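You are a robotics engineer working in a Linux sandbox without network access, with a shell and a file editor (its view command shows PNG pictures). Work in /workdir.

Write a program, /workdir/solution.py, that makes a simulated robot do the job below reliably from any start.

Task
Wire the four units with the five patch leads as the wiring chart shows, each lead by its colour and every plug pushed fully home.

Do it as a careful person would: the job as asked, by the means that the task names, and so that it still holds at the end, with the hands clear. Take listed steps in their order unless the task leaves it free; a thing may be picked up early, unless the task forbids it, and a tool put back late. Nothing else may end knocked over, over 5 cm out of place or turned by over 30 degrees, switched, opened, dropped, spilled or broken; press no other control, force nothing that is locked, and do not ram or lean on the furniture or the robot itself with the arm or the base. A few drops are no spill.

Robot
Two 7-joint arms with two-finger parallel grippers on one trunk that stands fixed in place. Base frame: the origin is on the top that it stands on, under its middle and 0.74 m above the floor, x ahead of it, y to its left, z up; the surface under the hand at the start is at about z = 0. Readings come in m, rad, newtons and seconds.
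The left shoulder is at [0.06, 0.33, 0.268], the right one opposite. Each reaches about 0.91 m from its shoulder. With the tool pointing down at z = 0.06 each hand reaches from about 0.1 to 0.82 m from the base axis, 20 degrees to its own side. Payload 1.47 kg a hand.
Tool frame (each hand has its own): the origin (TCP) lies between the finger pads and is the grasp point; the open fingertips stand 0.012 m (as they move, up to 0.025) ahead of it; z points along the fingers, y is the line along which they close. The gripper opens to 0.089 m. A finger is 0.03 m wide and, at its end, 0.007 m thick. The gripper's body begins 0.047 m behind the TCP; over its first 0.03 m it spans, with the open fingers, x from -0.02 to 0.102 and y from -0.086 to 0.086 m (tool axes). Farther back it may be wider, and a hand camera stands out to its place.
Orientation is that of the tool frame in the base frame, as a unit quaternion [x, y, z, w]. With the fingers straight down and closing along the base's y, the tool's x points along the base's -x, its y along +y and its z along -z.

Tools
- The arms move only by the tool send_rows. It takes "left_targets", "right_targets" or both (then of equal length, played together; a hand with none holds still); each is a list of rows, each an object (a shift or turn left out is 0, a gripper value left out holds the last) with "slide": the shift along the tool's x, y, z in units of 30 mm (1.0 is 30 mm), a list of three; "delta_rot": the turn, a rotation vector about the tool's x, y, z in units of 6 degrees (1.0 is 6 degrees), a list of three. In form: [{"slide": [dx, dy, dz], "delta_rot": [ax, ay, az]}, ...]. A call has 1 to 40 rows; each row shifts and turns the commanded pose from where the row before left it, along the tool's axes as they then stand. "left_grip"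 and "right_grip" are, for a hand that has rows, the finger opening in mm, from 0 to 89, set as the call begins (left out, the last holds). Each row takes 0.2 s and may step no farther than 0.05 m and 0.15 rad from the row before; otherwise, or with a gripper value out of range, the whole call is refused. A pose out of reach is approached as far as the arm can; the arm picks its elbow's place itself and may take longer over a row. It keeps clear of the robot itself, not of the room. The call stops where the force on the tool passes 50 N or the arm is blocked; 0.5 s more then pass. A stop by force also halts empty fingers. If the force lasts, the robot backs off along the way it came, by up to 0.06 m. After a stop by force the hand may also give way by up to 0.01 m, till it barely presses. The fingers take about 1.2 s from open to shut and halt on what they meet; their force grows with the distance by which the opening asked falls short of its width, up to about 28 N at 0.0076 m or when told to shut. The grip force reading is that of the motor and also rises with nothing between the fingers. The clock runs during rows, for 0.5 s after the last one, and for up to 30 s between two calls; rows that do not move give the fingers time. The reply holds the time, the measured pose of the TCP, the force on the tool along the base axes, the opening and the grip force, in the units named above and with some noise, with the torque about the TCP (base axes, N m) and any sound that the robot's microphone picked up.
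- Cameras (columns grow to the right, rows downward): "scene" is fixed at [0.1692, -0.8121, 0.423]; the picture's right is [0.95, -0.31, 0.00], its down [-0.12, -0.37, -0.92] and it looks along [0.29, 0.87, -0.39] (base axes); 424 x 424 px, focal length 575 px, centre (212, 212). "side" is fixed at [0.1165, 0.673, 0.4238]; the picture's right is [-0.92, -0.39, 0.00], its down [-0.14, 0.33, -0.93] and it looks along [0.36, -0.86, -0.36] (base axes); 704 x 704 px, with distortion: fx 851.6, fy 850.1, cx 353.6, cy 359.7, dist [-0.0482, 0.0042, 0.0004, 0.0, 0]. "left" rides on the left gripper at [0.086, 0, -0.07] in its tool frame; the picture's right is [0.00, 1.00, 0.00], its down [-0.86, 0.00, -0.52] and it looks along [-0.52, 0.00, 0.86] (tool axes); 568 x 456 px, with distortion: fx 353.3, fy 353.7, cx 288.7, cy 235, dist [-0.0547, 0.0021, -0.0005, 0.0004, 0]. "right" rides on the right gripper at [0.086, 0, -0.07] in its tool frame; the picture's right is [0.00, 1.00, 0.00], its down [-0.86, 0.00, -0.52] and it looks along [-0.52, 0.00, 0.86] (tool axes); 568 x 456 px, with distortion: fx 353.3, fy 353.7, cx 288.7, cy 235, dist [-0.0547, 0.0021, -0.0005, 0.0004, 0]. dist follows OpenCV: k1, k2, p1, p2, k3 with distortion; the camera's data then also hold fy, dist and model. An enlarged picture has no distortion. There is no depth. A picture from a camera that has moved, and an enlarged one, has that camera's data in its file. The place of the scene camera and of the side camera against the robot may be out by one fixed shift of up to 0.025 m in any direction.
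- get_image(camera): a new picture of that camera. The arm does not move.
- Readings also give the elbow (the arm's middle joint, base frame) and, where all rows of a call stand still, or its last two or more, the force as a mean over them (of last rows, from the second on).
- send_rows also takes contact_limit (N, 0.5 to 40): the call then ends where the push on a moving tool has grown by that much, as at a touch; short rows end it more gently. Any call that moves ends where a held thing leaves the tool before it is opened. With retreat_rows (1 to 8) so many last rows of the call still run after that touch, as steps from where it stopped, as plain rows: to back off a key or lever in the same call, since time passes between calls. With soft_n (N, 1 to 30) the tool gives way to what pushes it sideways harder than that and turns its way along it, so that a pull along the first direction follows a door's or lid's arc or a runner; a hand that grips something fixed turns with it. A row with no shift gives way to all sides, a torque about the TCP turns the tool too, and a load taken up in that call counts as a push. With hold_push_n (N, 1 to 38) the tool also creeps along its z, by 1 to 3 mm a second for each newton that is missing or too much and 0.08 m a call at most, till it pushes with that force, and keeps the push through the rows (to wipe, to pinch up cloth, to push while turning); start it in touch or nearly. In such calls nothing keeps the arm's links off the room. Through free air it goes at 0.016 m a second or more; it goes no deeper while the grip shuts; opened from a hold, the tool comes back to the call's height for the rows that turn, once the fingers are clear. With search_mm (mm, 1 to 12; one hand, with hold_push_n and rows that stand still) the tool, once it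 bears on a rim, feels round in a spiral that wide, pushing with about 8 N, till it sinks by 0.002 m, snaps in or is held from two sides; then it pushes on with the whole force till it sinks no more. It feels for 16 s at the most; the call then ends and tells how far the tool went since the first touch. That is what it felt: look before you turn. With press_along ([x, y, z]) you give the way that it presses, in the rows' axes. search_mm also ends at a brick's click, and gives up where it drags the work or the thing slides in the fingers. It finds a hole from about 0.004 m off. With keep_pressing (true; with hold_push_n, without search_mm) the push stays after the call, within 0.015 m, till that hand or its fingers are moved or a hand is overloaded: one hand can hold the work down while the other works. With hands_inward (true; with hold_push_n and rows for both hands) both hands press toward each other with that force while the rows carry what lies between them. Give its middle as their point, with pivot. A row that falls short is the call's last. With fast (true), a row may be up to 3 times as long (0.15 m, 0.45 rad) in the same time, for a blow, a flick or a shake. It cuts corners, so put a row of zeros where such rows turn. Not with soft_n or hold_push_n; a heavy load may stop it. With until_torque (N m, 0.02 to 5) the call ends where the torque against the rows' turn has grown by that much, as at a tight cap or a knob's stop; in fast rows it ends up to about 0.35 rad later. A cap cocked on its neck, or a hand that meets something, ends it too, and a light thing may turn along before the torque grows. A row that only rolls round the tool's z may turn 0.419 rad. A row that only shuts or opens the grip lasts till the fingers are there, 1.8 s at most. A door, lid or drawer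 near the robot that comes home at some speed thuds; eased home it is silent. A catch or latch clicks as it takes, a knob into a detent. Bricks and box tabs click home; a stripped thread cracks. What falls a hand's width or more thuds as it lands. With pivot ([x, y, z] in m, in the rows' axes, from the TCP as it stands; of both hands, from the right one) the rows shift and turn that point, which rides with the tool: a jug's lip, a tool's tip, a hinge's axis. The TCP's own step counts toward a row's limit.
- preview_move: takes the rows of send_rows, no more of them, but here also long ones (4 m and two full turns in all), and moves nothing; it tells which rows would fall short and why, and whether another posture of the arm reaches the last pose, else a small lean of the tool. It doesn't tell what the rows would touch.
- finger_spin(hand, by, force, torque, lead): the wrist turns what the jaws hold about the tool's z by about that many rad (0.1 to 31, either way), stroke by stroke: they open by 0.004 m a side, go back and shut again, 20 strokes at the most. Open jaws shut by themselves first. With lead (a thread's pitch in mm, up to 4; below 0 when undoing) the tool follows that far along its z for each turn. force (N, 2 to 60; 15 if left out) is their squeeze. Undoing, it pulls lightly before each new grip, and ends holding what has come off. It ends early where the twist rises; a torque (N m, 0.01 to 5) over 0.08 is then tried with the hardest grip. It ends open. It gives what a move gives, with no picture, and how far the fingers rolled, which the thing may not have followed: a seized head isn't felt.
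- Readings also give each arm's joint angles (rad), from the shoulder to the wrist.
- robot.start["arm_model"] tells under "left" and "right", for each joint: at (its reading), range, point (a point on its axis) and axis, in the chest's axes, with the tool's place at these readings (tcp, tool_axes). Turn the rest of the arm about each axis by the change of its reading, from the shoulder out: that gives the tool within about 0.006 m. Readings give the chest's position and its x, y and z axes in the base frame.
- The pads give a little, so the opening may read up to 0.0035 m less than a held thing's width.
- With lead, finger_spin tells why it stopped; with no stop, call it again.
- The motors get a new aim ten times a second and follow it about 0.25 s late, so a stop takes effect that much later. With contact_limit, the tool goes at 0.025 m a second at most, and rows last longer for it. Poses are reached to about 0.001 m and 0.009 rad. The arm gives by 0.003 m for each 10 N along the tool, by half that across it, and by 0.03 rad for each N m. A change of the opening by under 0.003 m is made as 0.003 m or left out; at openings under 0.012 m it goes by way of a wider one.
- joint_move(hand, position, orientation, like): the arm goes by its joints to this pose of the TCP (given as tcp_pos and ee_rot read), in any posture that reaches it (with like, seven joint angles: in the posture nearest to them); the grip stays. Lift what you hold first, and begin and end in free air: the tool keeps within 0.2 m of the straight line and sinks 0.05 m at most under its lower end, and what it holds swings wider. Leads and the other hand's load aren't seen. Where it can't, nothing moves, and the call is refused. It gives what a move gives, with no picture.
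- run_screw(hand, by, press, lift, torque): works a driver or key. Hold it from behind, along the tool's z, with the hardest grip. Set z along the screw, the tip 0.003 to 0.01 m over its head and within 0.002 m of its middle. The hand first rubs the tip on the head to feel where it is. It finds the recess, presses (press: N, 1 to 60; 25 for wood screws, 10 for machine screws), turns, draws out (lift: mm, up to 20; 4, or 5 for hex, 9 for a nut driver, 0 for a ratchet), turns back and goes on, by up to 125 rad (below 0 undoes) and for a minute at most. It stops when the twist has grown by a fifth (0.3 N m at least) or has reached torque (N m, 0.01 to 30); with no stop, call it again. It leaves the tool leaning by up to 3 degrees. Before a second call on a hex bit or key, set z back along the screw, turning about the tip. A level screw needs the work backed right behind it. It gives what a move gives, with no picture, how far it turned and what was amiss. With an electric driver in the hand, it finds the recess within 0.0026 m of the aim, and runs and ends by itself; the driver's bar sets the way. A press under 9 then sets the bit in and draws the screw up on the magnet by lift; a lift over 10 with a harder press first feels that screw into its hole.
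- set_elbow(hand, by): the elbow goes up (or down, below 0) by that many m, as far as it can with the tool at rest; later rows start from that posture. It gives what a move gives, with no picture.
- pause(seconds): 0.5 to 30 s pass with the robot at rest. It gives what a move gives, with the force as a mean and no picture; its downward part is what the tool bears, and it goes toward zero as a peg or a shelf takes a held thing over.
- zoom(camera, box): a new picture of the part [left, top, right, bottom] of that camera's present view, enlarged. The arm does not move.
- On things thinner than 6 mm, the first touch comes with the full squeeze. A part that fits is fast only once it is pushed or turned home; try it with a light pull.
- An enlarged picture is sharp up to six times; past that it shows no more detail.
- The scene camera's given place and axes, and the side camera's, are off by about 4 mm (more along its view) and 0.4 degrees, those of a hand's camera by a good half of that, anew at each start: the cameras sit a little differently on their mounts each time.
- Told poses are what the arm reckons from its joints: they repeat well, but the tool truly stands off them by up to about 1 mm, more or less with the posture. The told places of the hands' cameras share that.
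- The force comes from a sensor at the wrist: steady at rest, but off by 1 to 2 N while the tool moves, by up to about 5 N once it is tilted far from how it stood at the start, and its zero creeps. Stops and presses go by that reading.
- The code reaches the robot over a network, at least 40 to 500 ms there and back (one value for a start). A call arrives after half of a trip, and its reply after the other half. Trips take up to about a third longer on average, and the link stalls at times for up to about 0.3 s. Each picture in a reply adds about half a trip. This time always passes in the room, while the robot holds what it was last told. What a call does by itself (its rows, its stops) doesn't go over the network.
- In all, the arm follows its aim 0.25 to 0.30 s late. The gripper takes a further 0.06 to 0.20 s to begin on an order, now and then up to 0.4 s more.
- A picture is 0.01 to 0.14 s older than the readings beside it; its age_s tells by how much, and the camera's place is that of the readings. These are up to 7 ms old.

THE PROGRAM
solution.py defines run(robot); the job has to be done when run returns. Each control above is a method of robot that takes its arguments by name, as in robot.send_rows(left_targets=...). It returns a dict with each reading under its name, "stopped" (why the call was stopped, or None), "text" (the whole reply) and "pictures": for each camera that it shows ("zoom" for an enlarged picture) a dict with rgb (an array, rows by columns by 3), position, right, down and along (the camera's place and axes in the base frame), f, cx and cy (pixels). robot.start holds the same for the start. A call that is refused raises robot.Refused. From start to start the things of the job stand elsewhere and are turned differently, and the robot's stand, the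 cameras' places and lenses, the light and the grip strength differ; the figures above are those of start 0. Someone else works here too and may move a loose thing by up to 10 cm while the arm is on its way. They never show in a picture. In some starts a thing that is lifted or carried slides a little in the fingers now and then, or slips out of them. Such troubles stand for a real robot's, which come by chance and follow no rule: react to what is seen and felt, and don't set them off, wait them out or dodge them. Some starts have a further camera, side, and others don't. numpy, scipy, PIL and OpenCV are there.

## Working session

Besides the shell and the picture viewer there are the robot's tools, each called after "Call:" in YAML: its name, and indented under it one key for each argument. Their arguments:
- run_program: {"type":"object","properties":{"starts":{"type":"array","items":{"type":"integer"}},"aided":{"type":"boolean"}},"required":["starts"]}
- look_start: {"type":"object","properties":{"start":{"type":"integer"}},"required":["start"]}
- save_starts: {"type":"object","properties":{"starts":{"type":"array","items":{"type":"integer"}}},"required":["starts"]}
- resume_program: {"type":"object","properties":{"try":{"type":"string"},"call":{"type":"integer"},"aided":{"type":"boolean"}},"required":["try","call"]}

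Start 0 reads:
time_s: 0.0
left_tcp_pos: [0.3687, 0.131, 0.3127]
left_ee_rot: [-0.001, 1.0, -0.001, 0.001]
left_ft_force: [0.0, 0.0, 0.0]
left_moment: [0.0, 0.0, 0.0]
left_width: 0.0889
left_finger_force: 0.1
left_joint angles: [1.068, -0.421, -0.405, 2.171, -0.166, 1.361, -2.41]
left_elbow: [0.0421, 0.406, 0.555]
right_tcp_pos: [0.4141, -0.2054, 0.2603]
right_ee_rot: [-0.001, 1.0, 0.0, 0.0]
right_ft_force: [0.0, 0.0, 0.0]
right_moment: [0.0, 0.0, 0.0]
right_width: 0.0889
right_finger_force: 0.1
right_joint angles: [1.388, -0.569, -0.869, 2.265, -0.442, 1.295, -2.412]
right_elbow: [0.0759, -0.4641, 0.533]
chest position: [0.0001, 0.0001, 0.268]
chest axes: [[1.0, 0.0004, 0.0], [-0.0004, 1.0, 0.0], [0.0, 0.0, 1.0]]
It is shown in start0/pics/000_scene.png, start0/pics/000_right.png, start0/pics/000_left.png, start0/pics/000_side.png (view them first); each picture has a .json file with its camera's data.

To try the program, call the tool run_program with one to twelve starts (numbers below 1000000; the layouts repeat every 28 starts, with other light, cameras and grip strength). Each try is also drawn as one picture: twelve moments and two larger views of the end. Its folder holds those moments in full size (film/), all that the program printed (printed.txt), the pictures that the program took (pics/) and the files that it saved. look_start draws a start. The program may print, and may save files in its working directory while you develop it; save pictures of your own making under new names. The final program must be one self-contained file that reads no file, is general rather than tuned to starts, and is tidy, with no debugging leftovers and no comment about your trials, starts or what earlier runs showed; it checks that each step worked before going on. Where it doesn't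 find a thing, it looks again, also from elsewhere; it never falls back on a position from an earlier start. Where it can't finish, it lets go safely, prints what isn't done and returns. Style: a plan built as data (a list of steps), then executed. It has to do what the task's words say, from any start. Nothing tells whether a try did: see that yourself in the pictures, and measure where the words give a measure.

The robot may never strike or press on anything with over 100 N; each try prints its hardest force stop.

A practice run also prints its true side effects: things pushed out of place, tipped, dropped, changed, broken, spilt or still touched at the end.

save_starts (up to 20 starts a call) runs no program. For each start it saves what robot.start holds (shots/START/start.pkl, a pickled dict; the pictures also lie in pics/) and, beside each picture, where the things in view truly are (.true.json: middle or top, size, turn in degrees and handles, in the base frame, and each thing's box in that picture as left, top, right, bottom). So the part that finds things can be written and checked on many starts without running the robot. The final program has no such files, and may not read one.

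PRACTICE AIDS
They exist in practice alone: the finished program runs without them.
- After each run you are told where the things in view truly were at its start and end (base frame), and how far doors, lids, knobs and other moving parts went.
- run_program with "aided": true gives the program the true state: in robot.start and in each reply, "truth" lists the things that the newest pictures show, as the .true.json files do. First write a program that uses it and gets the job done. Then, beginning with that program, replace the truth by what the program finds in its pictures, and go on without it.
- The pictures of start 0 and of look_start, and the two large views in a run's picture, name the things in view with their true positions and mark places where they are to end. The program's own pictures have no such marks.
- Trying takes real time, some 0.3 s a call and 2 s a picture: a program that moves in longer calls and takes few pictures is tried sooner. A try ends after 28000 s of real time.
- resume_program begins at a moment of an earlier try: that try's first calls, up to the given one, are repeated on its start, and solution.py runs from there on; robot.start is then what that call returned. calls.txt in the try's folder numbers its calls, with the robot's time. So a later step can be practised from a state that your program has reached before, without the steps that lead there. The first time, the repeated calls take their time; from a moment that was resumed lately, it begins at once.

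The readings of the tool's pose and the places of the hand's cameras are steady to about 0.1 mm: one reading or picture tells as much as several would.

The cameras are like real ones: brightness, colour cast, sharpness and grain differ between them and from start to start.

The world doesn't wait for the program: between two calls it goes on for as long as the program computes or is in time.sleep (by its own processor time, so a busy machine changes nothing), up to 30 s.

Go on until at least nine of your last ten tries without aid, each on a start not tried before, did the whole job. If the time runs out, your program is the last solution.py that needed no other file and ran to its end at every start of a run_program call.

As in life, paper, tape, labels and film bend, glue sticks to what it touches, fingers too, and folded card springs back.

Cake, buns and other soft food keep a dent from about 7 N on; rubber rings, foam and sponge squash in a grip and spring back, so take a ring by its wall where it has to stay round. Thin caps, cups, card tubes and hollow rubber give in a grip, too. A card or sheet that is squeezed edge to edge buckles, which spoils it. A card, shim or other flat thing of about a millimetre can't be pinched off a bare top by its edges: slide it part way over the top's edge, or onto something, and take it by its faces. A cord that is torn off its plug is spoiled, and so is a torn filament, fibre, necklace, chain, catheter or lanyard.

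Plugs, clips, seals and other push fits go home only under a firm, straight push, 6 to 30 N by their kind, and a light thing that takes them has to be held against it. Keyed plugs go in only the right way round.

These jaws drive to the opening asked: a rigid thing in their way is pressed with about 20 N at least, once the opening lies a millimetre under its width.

```bash
cd /workdir; ls -laR . | head -50; cat start0/pics/*.json | head -150; nproc; free -g; python3 -c "import cv2, scipy, numpy; print(cv2.__version__, scipy.__version__, numpy.__version__)"; pip list 2>/dev/null
```

```text
.:
total 16
drwxr-xr-x  4 agent agent 4096 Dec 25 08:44 .
drwxr-xr-x 22 root  root  4096 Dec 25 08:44 ..
drwxr-xr-x  2 agent agent 4096 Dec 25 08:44 pics
drwxr-xr-x  3 agent agent 4096 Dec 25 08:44 start0

./pics:
total 8
drwxr-xr-x 2 agent agent 4096 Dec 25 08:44 .
drwxr-xr-x 4 agent agent 4096 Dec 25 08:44 ..

./start0:
total 12
drwxr-xr-x 3 agent agent 4096 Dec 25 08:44 .
drwxr-xr-x 4 agent agent 4096 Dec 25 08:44 ..
drwxr-xr-x 2 agent agent 4096 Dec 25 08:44 pics

./start0/pics:
total 1800
drwxr-xr-x 2 agent agent   4096 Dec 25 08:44 .
drwxr-xr-x 3 agent agent   4096 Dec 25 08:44 ..
-rw-r--r-- 1 agent agent    273 Jan  1  1970 000_left.json
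-rw-r--r-- 1 agent agent 373244 Jan  1  1970 000_left.png
-rw-r--r-- 1 agent agent    277 Jan  1  1970 000_right.json
-rw-r--r-- 1 agent agent 342058 Jan  1  1970 000_right.png
-rw-r--r-- 1 agent agent    197 Jan  1  1970 000_scene.json
-rw-r--r-- 1 agent agent 301102 Jan  1  1970 000_scene.png
-rw-r--r-- 1 agent agent    272 Jan  1  1970 000_side.json
-rw-r--r-- 1 agent agent 792605 Jan  1  1970 000_side.png
{"position": [0.2842, 0.1314, 0.3826], "right": [-0.0016, 1.0, -0.002], "down": [0.8554, 0.0024, 0.518], "along": [0.518, -0.0009, -0.8554], "f": 353.3, "cx": 288.7, "cy": 235.0, "fy": 353.7, "dist": [-0.0547, 0.0021, -0.0005, 0.0004, 0], "model": "radial", "age_s": 0.047}{"position": [0.3295, -0.2053, 0.3296], "right": [-0.0012, 1.0, -0.0009], "down": [0.8563, 0.0015, 0.5165], "along": [0.5165, -0.0001, -0.8563], "f": 353.3, "cx": 288.7, "cy": 235.0, "fy": 353.7, "dist": [-0.0547, 0.0021, -0.0005, 0.0004, 0], "model": "radial", "age_s": 0.032}{"position": [0.1692, -0.8121, 0.423], "right": [0.9505, -0.3109, 0.0], "down": [-0.1219, -0.3728, -0.9199], "along": [0.286, 0.8743, -0.3922], "f": 575.1, "cx": 212.0, "cy": 212.0, "age_s": 0.075}{"position": [0.1165, 0.673, 0.4238], "right": [-0.9219, -0.3874, 0.0], "down": [-0.1404, 0.3341, -0.932], "along": [0.3611, -0.8592, -0.3624], "f": 851.6, "cx": 353.6, "cy": 359.7, "fy": 850.1, "dist": [-0.0482, 0.0042, 0.0004, 0.0, 0], "model": "radial", "age_s": 0.073}2
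               total        used        free      shared  buff/cache   available
Mem:               3           0           3           0           0           3
Swap:              0           0           0
4.12.0 1.16.1 2.3.5
```

View /workdir/start0/pics/000_scene.png

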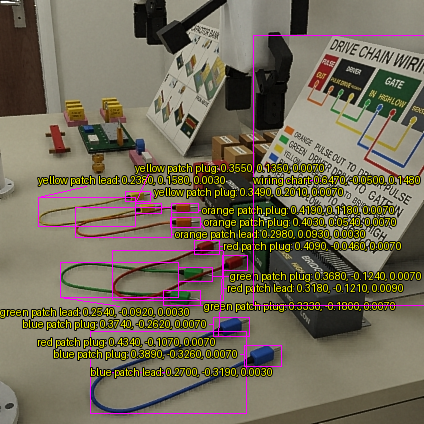

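View /workdir/start0/pics/000_right.png

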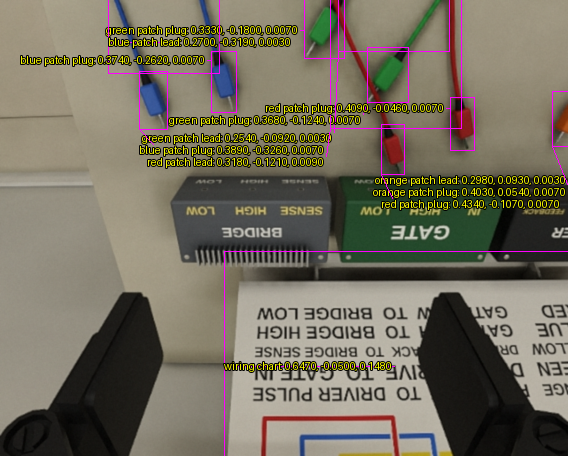

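View /workdir/start0/pics/000_left.png

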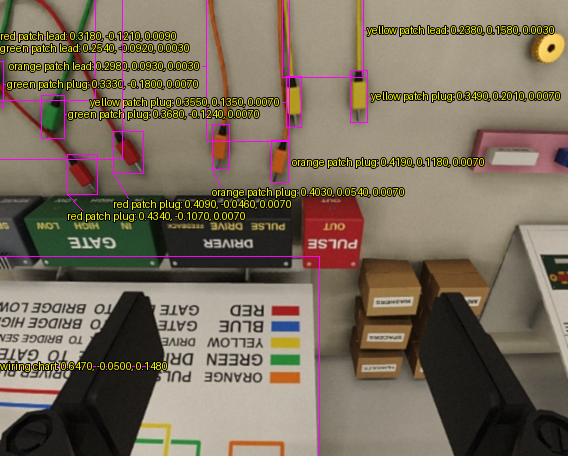

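View /workdir/start0/pics/000_side.png

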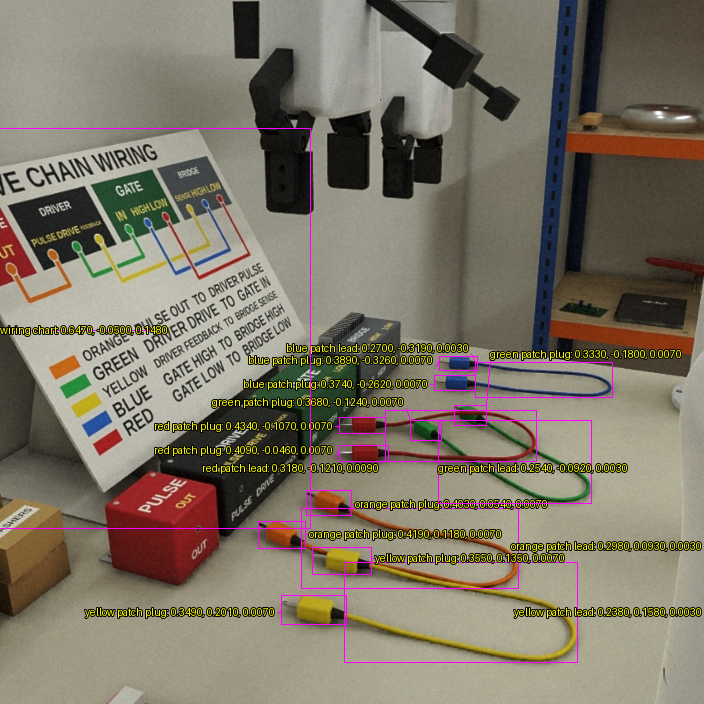

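Call:
save_starts:
  starts: [0,1,2,3,4,5,6,7,8,9,10,11,12,13]

```text
shots/0: start.pkl, pics/000_scene.true.json, pics/000_right.true.json, pics/000_left.true.json, pics/000_side.true.json
shots/1: start.pkl, pics/000_scene.true.json, pics/000_right.true.json, pics/000_left.true.json, pics/000_side.true.json
shots/2: start.pkl, pics/000_scene.true.json, pics/000_right.true.json, pics/000_left.true.json, pics/000_side.true.json
shots/3: start.pkl, pics/000_scene.true.json, pics/000_right.true.json, pics/000_left.true.json, pics/000_side.true.json
shots/4: start.pkl, pics/000_scene.true.json, pics/000_right.true.json, pics/000_left.true.json, pics/000_side.true.json
shots/5: start.pkl, pics/000_scene.true.json, pics/000_right.true.json, pics/000_left.true.json, pics/000_side.true.json
shots/6: start.pkl, pics/000_scene.true.json, pics/000_right.true.json, pics/000_left.true.json, pics/000_side.true.json
shots/7: start.pkl, pics/000_scene.true.json, pics/000_right.true.json, pics/000_left.true.json, pics/000_side.true.json
shots/8: start.pkl, pics/000_scene.true.json, pics/000_right.true.json, pics/000_left.true.json, pics/000_side.true.json
shots/9: start.pkl, pics/000_scene.true.json, pics/000_right.true.json, pics/000_left.true.json, pics/000_side.true.json
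shots/10: start.pkl, pics/000_scene.true.json, pics/000_right.true.json, pics/000_left.true.json, pics/000_side.true.json
shots/11: start.pkl, pics/000_scene.true.json, pics/000_right.true.json, pics/000_left.true.json, pics/000_side.true.json
shots/12: start.pkl, pics/000_scene.true.json, pics/000_right.true.json, pics/000_left.true.json, pics/000_side.true.json
shots/13: start.pkl, pics/000_scene.true.json, pics/000_right.true.json, pics/000_left.true.json, pics/000_side.true.json
```

```bash
cd /workdir; ls shots/0 shots/0/pics; cat shots/0/pics/000_side.true.json; echo; cat shots/0/pics/000_left.true.json; python3 -c "
import pickle
d=pickle.load(open('shots/0/start.pkl','rb'))
for k,v in d.items():
    if k!='pictures': print(k, v)
for k,v in d['pictures'].items(): print(k, {a:(b if a!='rgb' else b.shape) for a,b in v.items()})
"
```

```text
shots/0:
pics
start.pkl

shots/0/pics:
000_left.json
000_left.png
000_left.true.json
000_right.json
000_right.png
000_right.true.json
000_scene.json
000_scene.png
000_scene.true.json
000_side.json
000_side.png
000_side.true.json
{"time_s": 0.0, "things": [{"name": "orange patch lead", "centre": [0.298, 0.093, 0.003], "corners": [[0.23, 0.11, 0.002], [0.229, 0.067, 0.002], [0.379, 0.06, 0.007], [0.395, 0.124, 0.007]], "top_z": 0.007, "box": [301, 508, 518, 588]}, {"name": "orange patch plug", "centre": [0.419, 0.118, 0.007], "size": [0.014, 0.014, 0.047], "yaw": -104.0, "tilt": 90, "foot_top_z": [0.0, 0.014], "box": [258, 521, 305, 548]}, {"name": "orange patch plug", "centre": [0.403, 0.054, 0.007], "size": [0.014, 0.014, 0.047], "yaw": -104.0, "tilt": 90, "foot_top_z": [0.0, 0.014], "box": [306, 490, 351, 515]}, {"name": "green patch lead", "centre": [0.254, -0.092, 0.003], "corners": [[0.185, -0.077, 0.002], [0.312, -0.168,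 0.007], [0.347, -0.112, 0.007], [0.21, -0.037, 0.002]], "top_z": 0.007, "box": [438, 420, 591, 503]}, {"name": "green patch plug", "centre": [0.368, -0.124, 0.007], "size": [0.014, 0.014, 0.047], "yaw": -122.0, "tilt": 90, "foot_top_z": [0.0, 0.014], "box": [410, 420, 441, 440]}, {"name": "green patch plug", "centre": [0.333, -0.18, 0.007], "size": [0.014, 0.014, 0.047], "yaw": -122.0, "tilt": 90, "foot_top_z": [0.0, 0.014], "box": [454, 405, 486, 425]}, {"name": "yellow patch lead", "centre": [0.238, 0.158, 0.003], "corners": [[0.171, 0.175, 0.002], [0.175, 0.128, 0.002], [0.331, 0.133, 0.007], [0.325, 0.199, 0.007]], "top_z": 0.007, "box": [344, 562, 577, 662]}, {"name": "yellow patch plug", "centre": [0.349, 0.201, 0.007], "size": [0.014, 0.014, 0.047], "yaw": -85.0, "tilt": 90, "foot_top_z": [0.0, 0.014], "box": [281, 595, 346, 624]}, {"name": "yellow patch plug", "centre": [0.355, 0.135, 0.007], "size": [0.014, 0.014, 0.047], "yaw": -85.0, "tilt": 90, "foot_top_z": [0.0, 0.014], "box": [312, 547, 371, 574]}, {"name": "blue patch lead", "centre": [0.27, -0.319, 0.003], "corners": [[0.201, -0.311, 0.002], [0.211, -0.357, 0.002], [0.365, -0.332, 0.007], [0.351, -0.267, 0.007]], "top_z": 0.007, "box": [475, 362, 612, 397]}, {"name": "blue patch plug", "centre": [0.374, -0.262, 0.007], "size": [0.014, 0.014, 0.047], "yaw": -77.0, "tilt": 90, "foot_top_z": [0.0, 0.014], "box": [434, 375, 475, 390]}, {"name": "blue patch plug", "centre": [0.389, -0.326, 0.007], "size": [0.014, 0.014, 0.047], "yaw": -77.0, "tilt": 90, "foot_top_z": [0.0, 0.014], "box": [439, 356, 477, 370]}, {"name": "red patch lead", "centre": [0.318, -0.121, 0.009], "corners": [[0.253, -0.113, 0.006], [0.279, -0.172, 0.011], [0.412, -0.117, 0.007], [0.386, -0.056, 0.007]], "top_z": 0.016, "box": [385, 410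, 536, 461]}, {"name": "red patch plug", "centre": [0.409, -0.046, 0.007], "size": [0.014, 0.014, 0.047], "yaw": -67.0, "tilt": 90, "foot_top_z": [0.0, 0.014], "box": [339, 445, 388, 461]}, {"name": "red patch plug", "centre": [0.434, -0.107, 0.007], "size": [0.014, 0.014, 0.047], "yaw": -67.0, "tilt": 90, "foot_top_z": [0.0, 0.014], "box": [339, 417, 385, 433]}, {"name": "wiring chart", "centre": [0.647, -0.05, 0.148], "size": [0.42, 0.19, 0.295], "yaw": -90.0, "tilt": 0, "foot_top_z": [0.0, 0.295], "box": [-9, 128, 310, 528]}]}
{"time_s": 0.0, "things": [{"name": "orange patch lead", "centre": [0.298, 0.093, 0.003], "corners": [[0.23, 0.11, 0.002], [0.229, 0.067, 0.002], [0.379, 0.06, 0.007], [0.395, 0.124, 0.007]], "top_z": 0.007, "box": [206, -12, 289, 141]}, {"name": "orange patch plug", "centre": [0.419, 0.118, 0.007], "size": [0.014, 0.014, 0.047], "yaw": -104.0, "tilt": 90, "foot_top_z": [0.0, 0.014], "box": [271, 140, 288, 182]}, {"name": "orange patch plug", "centre": [0.403, 0.054, 0.007], "size": [0.014, 0.014, 0.047], "yaw": -104.0, "tilt": 90, "foot_top_z": [0.0, 0.014], "box": [212, 124, 229, 169]}, {"name": "green patch lead", "centre": [0.254, -0.092, 0.003], "corners": [[0.185, -0.077, 0.002], [0.312, -0.168, 0.007], [0.347, -0.112, 0.007], [0.21, -0.037, 0.002]], "top_z": 0.007, "box": [-9, -7, 95, 100]}, {"name": "green patch plug", "centre": [0.368, -0.124, 0.007], "size": [0.014, 0.014, 0.047], "yaw": -122.0, "tilt": 90, "foot_top_z": [0.0, 0.014], "box": [41, 95, 64, 138]}, {"name": "green patch plug", "centre": [0.333, -0.18, 0.007], "size": [0.014, 0.014, 0.047], "yaw": -122.0, "tilt": 90, "foot_top_z": [0.0, 0.014], "box": [-12, 61, 3, 107]}, {"name": "yellow patch lead", "centre": [0.238, 0.158, 0.003], "corners": [[0.171, 0.175, 0.002], [0.175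, 0.128, 0.002], [0.331, 0.133, 0.007], [0.325, 0.199, 0.007]], "top_z": 0.007, "box": [282, -12, 363, 77]}, {"name": "yellow patch plug", "centre": [0.349, 0.201, 0.007], "size": [0.014, 0.014, 0.047], "yaw": -85.0, "tilt": 90, "foot_top_z": [0.0, 0.014], "box": [350, 70, 367, 122]}, {"name": "yellow patch plug", "centre": [0.355, 0.135, 0.007], "size": [0.014, 0.014, 0.047], "yaw": -85.0, "tilt": 90, "foot_top_z": [0.0, 0.014], "box": [286, 76, 301, 127]}, {"name": "blue patch lead", "centre": [0.27, -0.319, 0.003], "corners": [[0.201, -0.311, 0.002], [0.211, -0.357, 0.002], [0.365, -0.332, 0.007], [0.351, -0.267, 0.007]], "top_z": 0.007}, {"name": "blue patch plug", "centre": [0.374, -0.262, 0.007], "size": [0.014, 0.014, 0.047], "yaw": -77.0, "tilt": 90, "foot_top_z": [0.0, 0.014]}, {"name": "blue patch plug", "centre": [0.389, -0.326, 0.007], "size": [0.014, 0.014, 0.047], "yaw": -77.0, "tilt": 90, "foot_top_z": [0.0, 0.014]}, {"name": "red patch lead", "centre": [0.318, -0.121, 0.009], "corners": [[0.253, -0.113, 0.006], [0.279, -0.172, 0.011], [0.412, -0.117, 0.007], [0.386, -0.056, 0.007]], "top_z": 0.016, "box": [-14, -8, 122, 159]}, {"name": "red patch plug", "centre": [0.409, -0.046, 0.007], "size": [0.014, 0.014, 0.047], "yaw": -67.0, "tilt": 90, "foot_top_z": [0.0, 0.014], "box": [113, 131, 143, 173]}, {"name": "red patch plug", "centre": [0.434, -0.107, 0.007], "size": [0.014, 0.014, 0.047], "yaw": -67.0, "tilt": 90, "foot_top_z": [0.0, 0.014], "box": [67, 154, 97, 194]}, {"name": "wiring chart", "centre": [0.647, -0.05, 0.148], "size": [0.42, 0.19, 0.295], "yaw": -90.0, "tilt": 0, "foot_top_z": [0.0, 0.295], "box": [-15, 256, 319, 481]}]}stopped None
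text time_s: 0.0
left_tcp_pos: [0.3687, 0.131, 0.3127]
left_ee_rot: [-0.001, 1.0, -0.001, 0.001]
left_ft_force: [0.0, 0.0, 0.0]
left_moment: [0.0, 0.0, 0.0]
left_width: 0.0889
left_finger_force: 0.1
left_joint angles: [1.068, -0.421, -0.405, 2.171, -0.166, 1.361, -2.41]
left_elbow: [0.0421, 0.406, 0.555]
right_tcp_pos: [0.4141, -0.2054, 0.2603]
right_ee_rot: [-0.001, 1.0, 0.0, 0.0]
right_ft_force: [0.0, 0.0, 0.0]
right_moment: [0.0, 0.0, 0.0]
right_width: 0.0889
right_finger_force: 0.1
right_joint angles: [1.388, -0.569, -0.869, 2.265, -0.442, 1.295, -2.412]
right_elbow: [0.0759, -0.4641, 0.533]
chest position: [0.0001, 0.0001, 0.268]
chest axes: [[1.0, 0.0004, 0.0], [-0.0004, 1.0, 0.0], [0.0, 0.0, 1.0]]
time_s 0.0
left_tcp_pos [0.3687, 0.131, 0.3127]
left_ee_rot [-0.001, 1.0, -0.001, 0.001]
left_ft_force [0.0, 0.0, 0.0]
left_moment [0.0, 0.0, 0.0]
left_width 0.0889
left_finger_force 0.1
left_joint angles [1.068, -0.421, -0.405, 2.171, -0.166, 1.361, -2.41]
left_elbow [0.0421, 0.406, 0.555]
right_tcp_pos [0.4141, -0.2054, 0.2603]
right_ee_rot [-0.001, 1.0, 0.0, 0.0]
right_ft_force [0.0, 0.0, 0.0]
right_moment [0.0, 0.0, 0.0]
right_width 0.0889
right_finger_force 0.1
right_joint angles [1.388, -0.569, -0.869, 2.265, -0.442, 1.295, -2.412]
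right_elbow [0.0759, -0.4641, 0.533]
chest position [0.0001, 0.0001, 0.268]
chest axes [[1.0, 0.0004, 0.0], [-0.0004, 1.0, 0.0], [0.0, 0.0, 1.0]]
arm_model {'left': {'at': [1.06832, -0.42045, -0.40544, 2.17119, -0.16511, 1.36136, -2.41117], 'range': [[-3.05433, 3.05433], [-2.02458, 2.05949], [-3.05433, 3.05433], [-0.05236, 3.15905], [-3.05433, 3.05433], [-1.65806, 3.10669], [-3.05433, 3.05433]], 'point': [[0.06, 0.33, 0.0], [0.06, 0.33, 0.0], [0.0024, 0.4348, 0.2675], [0.0417, 0.4062, 0.2872], [0.3119, 0.1819, 0.2914], [0.3119, 0.1819, 0.2914], [0.3687, 0.1311, 0.1945]], 'axis': [[0.0, 0.0, -1.0], [0.8764, 0.4816, 0.0], [0.1966, -0.3578, -0.9129], [0.6319, 0.7581, -0.161], [-0.7296, 0.652, 0.2063], [0.6663, 0.7457, -0.0001], [-0.0011, 0.0012, 1.0]], 'slides': [False, False, False, False, False, False, False], 'tcp': [0.3688, 0.131, 0.0447], 'tool_axes': [[-1.0, -0.0012, -0.0011], [-0.0012, 1.0, -0.0012], [0.0011, -0.0012, -1.0]]}, 'right': {'at': [1.38736, -0.5688, -0.87005, 2.26579, -0.44192, 1.29469, -2.41152], 'range': [[-3.05433, 3.05433], [-2.02458, 2.05949], [-3.05433, 3.05433], [-0.05236, 3.15905], [-3.05433, 3.05433], [-1.65806, 3.10669], [-3.05433, 3.05433]], 'point': [[0.06, -0.33, 0.0], [0.06, -0.33, 0.0], [0.0312, -0.4852, 0.2469], [0.0759, -0.4644, 0.2651], [0.3575, -0.2563, 0.2391], [0.3575, -0.2563, 0.2391], [0.4141, -0.2056, 0.1421]], 'axis': [[0.0, 0.0, 1.0], [-0.9832, 0.1823, 0.0], [-0.0982, -0.5295, 0.8426], [-0.5166, 0.7508, 0.4116], [0.7162, 0.6424, -0.2729], [-0.6676, 0.7445, 0.0003], [-0.0003, 0.0001, -1.0]], 'slides': [False, False, False, False, False, False, False], 'tcp': [0.414, -0.2056, -0.0077], 'tool_axes': [[-1.0, -0.0009, 0.0003], [-0.0009, 1.0, 0.0001], [-0.0003, 0.0001, -1.0]]}}
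scene {'position': array([ 0.1692, -0.8121,  0.423 ]), 'right': array([ 0.9505, -0.3109,  0.    ]), 'down': array([-0.1219, -0.3728, -0.9199]), 'along': array([ 0.286 ,  0.8743, -0.3922]), 'f': 575.1, 'cx': 212.0, 'cy': 212.0, 'age_s': 0.075, 'rgb': (424, 424, 3)}
right {'position': array([ 0.3295, -0.2053,  0.3296]), 'right': array([-1.2e-03,  1.0e+00, -9.0e-04]), 'down': array([0.8563, 0.0015, 0.5165]), 'along': array([ 5.165e-01, -1.000e-04, -8.563e-01]), 'f': 353.3, 'cx': 288.7, 'cy': 235.0, 'fy': 353.7, 'dist': array([-0.0547,  0.0021, -0.0005,  0.0004,  0.    ]), 'model': 'radial', 'age_s': 0.032, 'rgb': (456, 568, 3)}
left {'position': array([0.2842, 0.1314, 0.3826]), 'right': array([-0.0016,  1.    , -0.002 ]), 'down': array([0.8554, 0.0024, 0.518 ]), 'along': array([ 0.518 , -0.0009, -0.8554]), 'f': 353.3, 'cx': 288.7, 'cy': 235.0, 'fy': 353.7, 'dist': array([-0.0547,  0.0021, -0.0005,  0.0004,  0.    ]), 'model': 'radial', 'age_s': 0.047, 'rgb': (456, 568, 3)}
side {'position': array([0.1165, 0.673 , 0.4238]), 'right': array([-0.9219, -0.3874,  0.    ]), 'down': array([-0.1404,  0.3341, -0.932 ]), 'along': array([ 0.3611, -0.8592, -0.3624]), 'f': 851.6, 'cx': 353.6, 'cy': 359.7, 'fy': 850.1, 'dist': array([-0.0482,  0.0042,  0.0004,  0.    ,  0.    ]), 'model': 'radial', 'age_s': 0.073, 'rgb': (704, 704, 3)}
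```

Call:
save_starts:
  starts: [14,15,16,17,18,19,20,21,22,23,24,25,26,27]

```text
shots/14: start.pkl, pics/000_scene.true.json, pics/000_right.true.json, pics/000_left.true.json, pics/000_side.true.json
shots/15: start.pkl, pics/000_scene.true.json, pics/000_right.true.json, pics/000_left.true.json, pics/000_side.true.json
shots/16: start.pkl, pics/000_scene.true.json, pics/000_right.true.json, pics/000_left.true.json, pics/000_side.true.json
shots/17: start.pkl, pics/000_scene.true.json, pics/000_right.true.json, pics/000_left.true.json, pics/000_side.true.json
shots/18: start.pkl, pics/000_scene.true.json, pics/000_right.true.json, pics/000_left.true.json, pics/000_side.true.json
shots/19: start.pkl, pics/000_scene.true.json, pics/000_right.true.json, pics/000_left.true.json, pics/000_side.true.json
shots/20: start.pkl, pics/000_scene.true.json, pics/000_right.true.json, pics/000_left.true.json, pics/000_side.true.json
shots/21: start.pkl, pics/000_scene.true.json, pics/000_right.true.json, pics/000_left.true.json, pics/000_side.true.json
shots/22: start.pkl, pics/000_scene.true.json, pics/000_right.true.json, pics/000_left.true.json, pics/000_side.true.json
shots/23: start.pkl, pics/000_scene.true.json, pics/000_right.true.json, pics/000_left.true.json, pics/000_side.true.json
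shots/24: start.pkl, pics/000_scene.true.json, pics/000_right.true.json, pics/000_left.true.json, pics/000_side.true.json
shots/25: start.pkl, pics/000_scene.true.json, pics/000_right.true.json, pics/000_left.true.json, pics/000_side.true.json
shots/26: start.pkl, pics/000_scene.true.json, pics/000_right.true.json, pics/000_left.true.json, pics/000_side.true.json
shots/27: start.pkl, pics/000_scene.true.json, pics/000_right.true.json, pics/000_left.true.json, pics/000_side.true.json
```

```bash
cd /workdir; mkdir -p tmp; cat > tmp/mont.py <<'E'
import pickle, numpy as np, cv2
from PIL import Image
def load(s): return pickle.load(open(f'shots/{s}/start.pkl','rb'))
for s in range(28):
    d=load(s); print(s, list(d['pictures']), d['left_tcp_pos'], d['right_tcp_pos'], d['chest position'], {k:(v['rgb'].shape, round(v['f']), np.round(v['position'],2).tolist()) for k,v in d['pictures'].items() if k!='right'})
for g in range(0,28,7):
    rows=[]
    ims=[]
    for s in range(g,g+7):
        d=load(s)
        im=cv2.resize(d['pictures']['scene']['rgb'],(480,480)).copy()
        cv2.putText(im,str(s),(5,25),0,1,(255,0,0),2)
        ims.append(im)
    ims.append(np.zeros_like(ims[0]))
    Image.fromarray(np.vstack([np.hstack(ims[:4]),np.hstack(ims[4:])])).save(f'tmp/scene{g}.png')
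E
python3 tmp/mont.py
```

```text
0 ['scene', 'right', 'left', 'side'] [0.3687, 0.131, 0.3127] [0.4141, -0.2054, 0.2603] [0.0001, 0.0001, 0.268] {'scene': ((424, 424, 3), 575, [0.17, -0.81, 0.42]), 'left': ((456, 568, 3), 353, [0.28, 0.13, 0.38]), 'side': ((704, 704, 3), 852, [0.12, 0.67, 0.42])}
1 ['scene', 'right', 'left', 'side'] [0.4372, 0.1523, 0.2942] [0.4291, -0.2527, 0.2952] [0.0, 0.0001, 0.2679] {'scene': ((424, 424, 3), 498, [0.17, 0.79, 0.41]), 'left': ((456, 568, 3), 353, [0.35, 0.15, 0.36]), 'side': ((704, 704, 3), 900, [0.03, -1.06, 0.59])}
2 ['scene', 'right', 'left', 'side'] [0.4292, 0.1723, 0.28] [0.4194, -0.2705, 0.2645] [0.0001, -0.0001, 0.268] {'scene': ((424, 424, 3), 582, [0.14, 0.63, 0.72]), 'left': ((456, 568, 3), 353, [0.34, 0.17, 0.35]), 'side': ((704, 704, 3), 900, [-0.03, -0.28, 1.33])}
3 ['scene', 'right', 'left', 'side'] [0.4531, 0.0944, 0.2697] [0.4307, -0.2341, 0.2925] [-0.0001, -0.0, 0.268] {'scene': ((424, 424, 3), 479, [0.26, -0.81, 0.37]), 'left': ((456, 568, 3), 353, [0.37, 0.1, 0.34]), 'side': ((704, 704, 3), 639, [0.12, 0.04, 0.96])}
4 ['scene', 'right', 'left', 'side'] [0.3816, 0.0886, 0.3036] [0.4081, -0.2178, 0.307] [0.0, 0.0, 0.2678] {'scene': ((424, 424, 3), 582, [0.01, 0.57, 0.59]), 'left': ((456, 568, 3), 353, [0.3, 0.09, 0.37]), 'side': ((704, 704, 3), 900, [-0.06, -0.7, 0.49])}
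5 ['scene', 'right', 'left', 'side'] [0.3615, 0.15, 0.3412] [0.4031, -0.2276, 0.319] [-0.0, 0.0001, 0.2679] {'scene': ((424, 424, 3), 580, [0.13, -0.81, 0.48]), 'left': ((456, 568, 3), 353, [0.28, 0.15, 0.41]), 'side': ((704, 704, 3), 715, [0.16, 0.69, 0.36])}
6 ['scene', 'right', 'left', 'side'] [0.381, 0.0908, 0.3114] [0.3364, -0.2006, 0.3699] [-0.0002, 0.0001, 0.268] {'scene': ((424, 424, 3), 574, [0.0, -0.75, 0.5]), 'left': ((456, 568, 3), 353, [0.3, 0.09, 0.38]), 'side': ((704, 704, 3), 832, [0.18, 0.75, 0.5])}
7 ['scene', 'right', 'left', 'side'] [0.3623, 0.1486, 0.3245] [0.3919, -0.2462, 0.3461] [0.0, -0.0001, 0.2681] {'scene': ((424, 424, 3), 578, [-0.0, -0.77, 0.32]), 'left': ((456, 568, 3), 353, [0.28, 0.15, 0.39]), 'side': ((704, 704, 3), 861, [-0.0, 0.64, 0.41])}
8 ['scene', 'right', 'left', 'side'] [0.4451, 0.1259, 0.2784] [0.3992, -0.2346, 0.3227] [-0.0002, -0.0001, 0.268] {'scene': ((424, 424, 3), 490, [0.09, 0.64, 0.57]), 'left': ((456, 568, 3), 353, [0.36, 0.13, 0.35]), 'side': ((704, 704, 3), 873, [-0.01, -0.75, 0.4])}
9 ['scene', 'right', 'left', 'side'] [0.382, 0.0866, 0.2925] [0.3948, -0.2417, 0.278] [-0.0001, 0.0001, 0.2681] {'scene': ((424, 424, 3), 481, [0.22, 0.72, 0.36]), 'left': ((456, 568, 3), 353, [0.3, 0.09, 0.36]), 'side': ((704, 704, 3), 648, [0.06, -0.21, 0.93])}
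10 ['scene', 'right', 'left', 'side'] [0.4408, 0.1405, 0.2814] [0.3998, -0.2333, 0.2833] [-0.0001, 0.0001, 0.2681] {'scene': ((424, 424, 3), 582, [0.14, 0.58, 0.63]), 'left': ((456, 568, 3), 353, [0.35, 0.14, 0.35]), 'side': ((704, 704, 3), 900, [0.22, -0.82, 0.34])}
11 ['scene', 'right', 'left', 'side'] [0.4456, 0.1239, 0.2644] [0.4253, -0.1831, 0.2707] [-0.0001, -0.0, 0.268] {'scene': ((424, 424, 3), 159, [-0.09, -0.0, 0.76]), 'left': ((456, 568, 3), 353, [0.36, 0.12, 0.33]), 'side': ((704, 704, 3), 900, [0.01, -0.76, 0.33])}
12 ['scene', 'right', 'left', 'side'] [0.3717, 0.1231, 0.3406] [0.4156, -0.2045, 0.2987] [0.0001, 0.0001, 0.2679] {'scene': ((424, 424, 3), 582, [0.03, -0.76, 0.43]), 'left': ((456, 568, 3), 353, [0.29, 0.12, 0.41]), 'side': ((704, 704, 3), 682, [0.25, 0.69, 0.48])}
13 ['scene', 'right', 'left', 'side'] [0.3745, 0.1118, 0.2977] [0.3565, -0.1614, 0.3639] [0.0002, -0.0001, 0.268] {'scene': ((424, 424, 3), 439, [0.57, -0.56, 0.75]), 'left': ((456, 568, 3), 353, [0.29, 0.11, 0.37]), 'side': ((704, 704, 3), 814, [0.01, 0.64, 0.46])}
14 ['scene', 'right', 'left', 'side'] [0.4792, 0.1216, 0.269] [0.3871, -0.2538, 0.3118] [-0.0, 0.0001, 0.2681] {'scene': ((424, 424, 3), 558, [0.17, -0.83, 0.42]), 'left': ((456, 568, 3), 353, [0.39, 0.12, 0.34]), 'side': ((704, 704, 3), 900, [0.1, 0.77, 0.42])}
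15 ['scene', 'right', 'left', 'side'] [0.3817, 0.0893, 0.3618] [0.3598, -0.1545, 0.3351] [0.0, 0.0, 0.2679] {'scene': ((424, 424, 3), 530, [0.06, 0.7, 0.39]), 'left': ((456, 568, 3), 353, [0.3, 0.09, 0.43]), 'side': ((704, 704, 3), 739, [0.22, -0.81, 0.39])}
16 ['scene', 'right', 'left', 'side'] [0.3836, 0.0797, 0.2842] [0.3412, -0.1909, 0.3513] [0.0001, -0.0, 0.268] {'scene': ((424, 424, 3), 519, [0.07, 0.6, 0.63]), 'left': ((456, 568, 3), 353, [0.3, 0.08, 0.35]), 'side': ((704, 704, 3), 897, [-0.06, -0.72, 0.49])}
17 ['scene', 'right', 'left', 'side'] [0.3664, 0.1373, 0.3164] [0.3993, -0.2332, 0.312] [0.0, 0.0001, 0.268] {'scene': ((424, 424, 3), 565, [0.01, 0.76, 0.35]), 'left': ((456, 568, 3), 353, [0.28, 0.14, 0.39]), 'side': ((704, 704, 3), 784, [-0.05, -0.04, 0.98])}
18 ['scene', 'right', 'left', 'side'] [0.3771, 0.1057, 0.3119] [0.4247, -0.2449, 0.3246] [-0.0, -0.0001, 0.268] {'scene': ((424, 424, 3), 516, [0.08, 0.7, 0.45]), 'left': ((456, 568, 3), 353, [0.29, 0.11, 0.38]), 'side': ((704, 704, 3), 740, [0.2, -0.8, 0.36])}
19 ['scene', 'right', 'left', 'side'] [0.375, 0.1125, 0.3224] [0.413, -0.2091, 0.2745] [-0.0002, 0.0, 0.268] {'scene': ((424, 424, 3), 542, [0.05, 0.67, 0.4]), 'left': ((456, 568, 3), 353, [0.29, 0.11, 0.39]), 'side': ((704, 704, 3), 900, [0.23, -0.87, 0.31])}
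20 ['scene', 'right', 'left', 'side'] [0.4468, 0.1184, 0.2773] [0.4196, -0.1952, 0.3181] [0.0, 0.0001, 0.268] {'scene': ((424, 424, 3), 582, [0.01, 0.57, 0.58]), 'left': ((456, 568, 3), 353, [0.36, 0.12, 0.35]), 'side': ((704, 704, 3), 900, [-0.13, 1.29, 0.8])}
21 ['scene', 'right', 'left', 'side'] [0.3831, 0.0806, 0.3542] [0.3489, -0.1763, 0.3366] [-0.0, 0.0001, 0.2678] {'scene': ((424, 424, 3), 582, [0.04, -0.76, 0.34]), 'left': ((456, 568, 3), 353, [0.3, 0.08, 0.42]), 'side': ((704, 704, 3), 900, [-0.02, -0.28, 1.28])}
22 ['scene', 'right', 'left', 'side'] [0.3768, 0.1068, 0.359] [0.411, -0.2121, 0.3053] [-0.0, -0.0001, 0.268] {'scene': ((424, 424, 3), 548, [0.12, 0.6, 0.59]), 'left': ((456, 568, 3), 353, [0.29, 0.11, 0.43]), 'side': ((704, 704, 3), 900, [0.19, -0.82, 0.37])}
23 ['scene', 'right', 'left', 'side'] [0.3894, 0.0407, 0.3351] [0.4193, -0.3295, 0.3025] [0.0, -0.0001, 0.268] {'scene': ((424, 424, 3), 582, [0.06, 0.64, 0.62]), 'left': ((456, 568, 3), 353, [0.3, 0.04, 0.4]), 'side': ((704, 704, 3), 871, [0.06, -0.88, 0.4])}
24 ['scene', 'right', 'left', 'side'] [0.4288, 0.1746, 0.3056] [0.3927, -0.2443, 0.3144] [-0.0002, 0.0001, 0.2679] {'scene': ((424, 424, 3), 514, [0.07, -0.78, 0.44]), 'left': ((456, 568, 3), 353, [0.34, 0.17, 0.38]), 'side': ((704, 704, 3), 682, [0.03, 0.05, 0.94])}
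25 ['scene', 'right', 'left', 'side'] [0.4553, 0.0842, 0.2738] [0.3503, -0.303, 0.3618] [0.0001, -0.0002, 0.268] {'scene': ((424, 424, 3), 582, [0.11, -0.81, 0.5]), 'left': ((456, 568, 3), 353, [0.37, 0.08, 0.34]), 'side': ((704, 704, 3), 900, [0.16, 0.76, 0.31])}
26 ['scene', 'right', 'left', 'side'] [0.4302, 0.1712, 0.2993] [0.3514, -0.1716, 0.3227] [0.0, 0.0002, 0.2681] {'scene': ((424, 424, 3), 561, [0.13, -0.7, 0.58]), 'left': ((456, 568, 3), 353, [0.35, 0.17, 0.37]), 'side': ((704, 704, 3), 900, [0.2, 0.76, 0.31])}
27 ['scene', 'right', 'left', 'side'] [0.3828, 0.085, 0.3323] [0.4187, -0.1976, 0.2714] [0.0, 0.0001, 0.2679] {'scene': ((424, 424, 3), 564, [0.1, 0.65, 0.69]), 'left': ((456, 568, 3), 353, [0.3, 0.08, 0.4]), 'side': ((704, 704, 3), 900, [0.16, -0.86, 0.33])}
```

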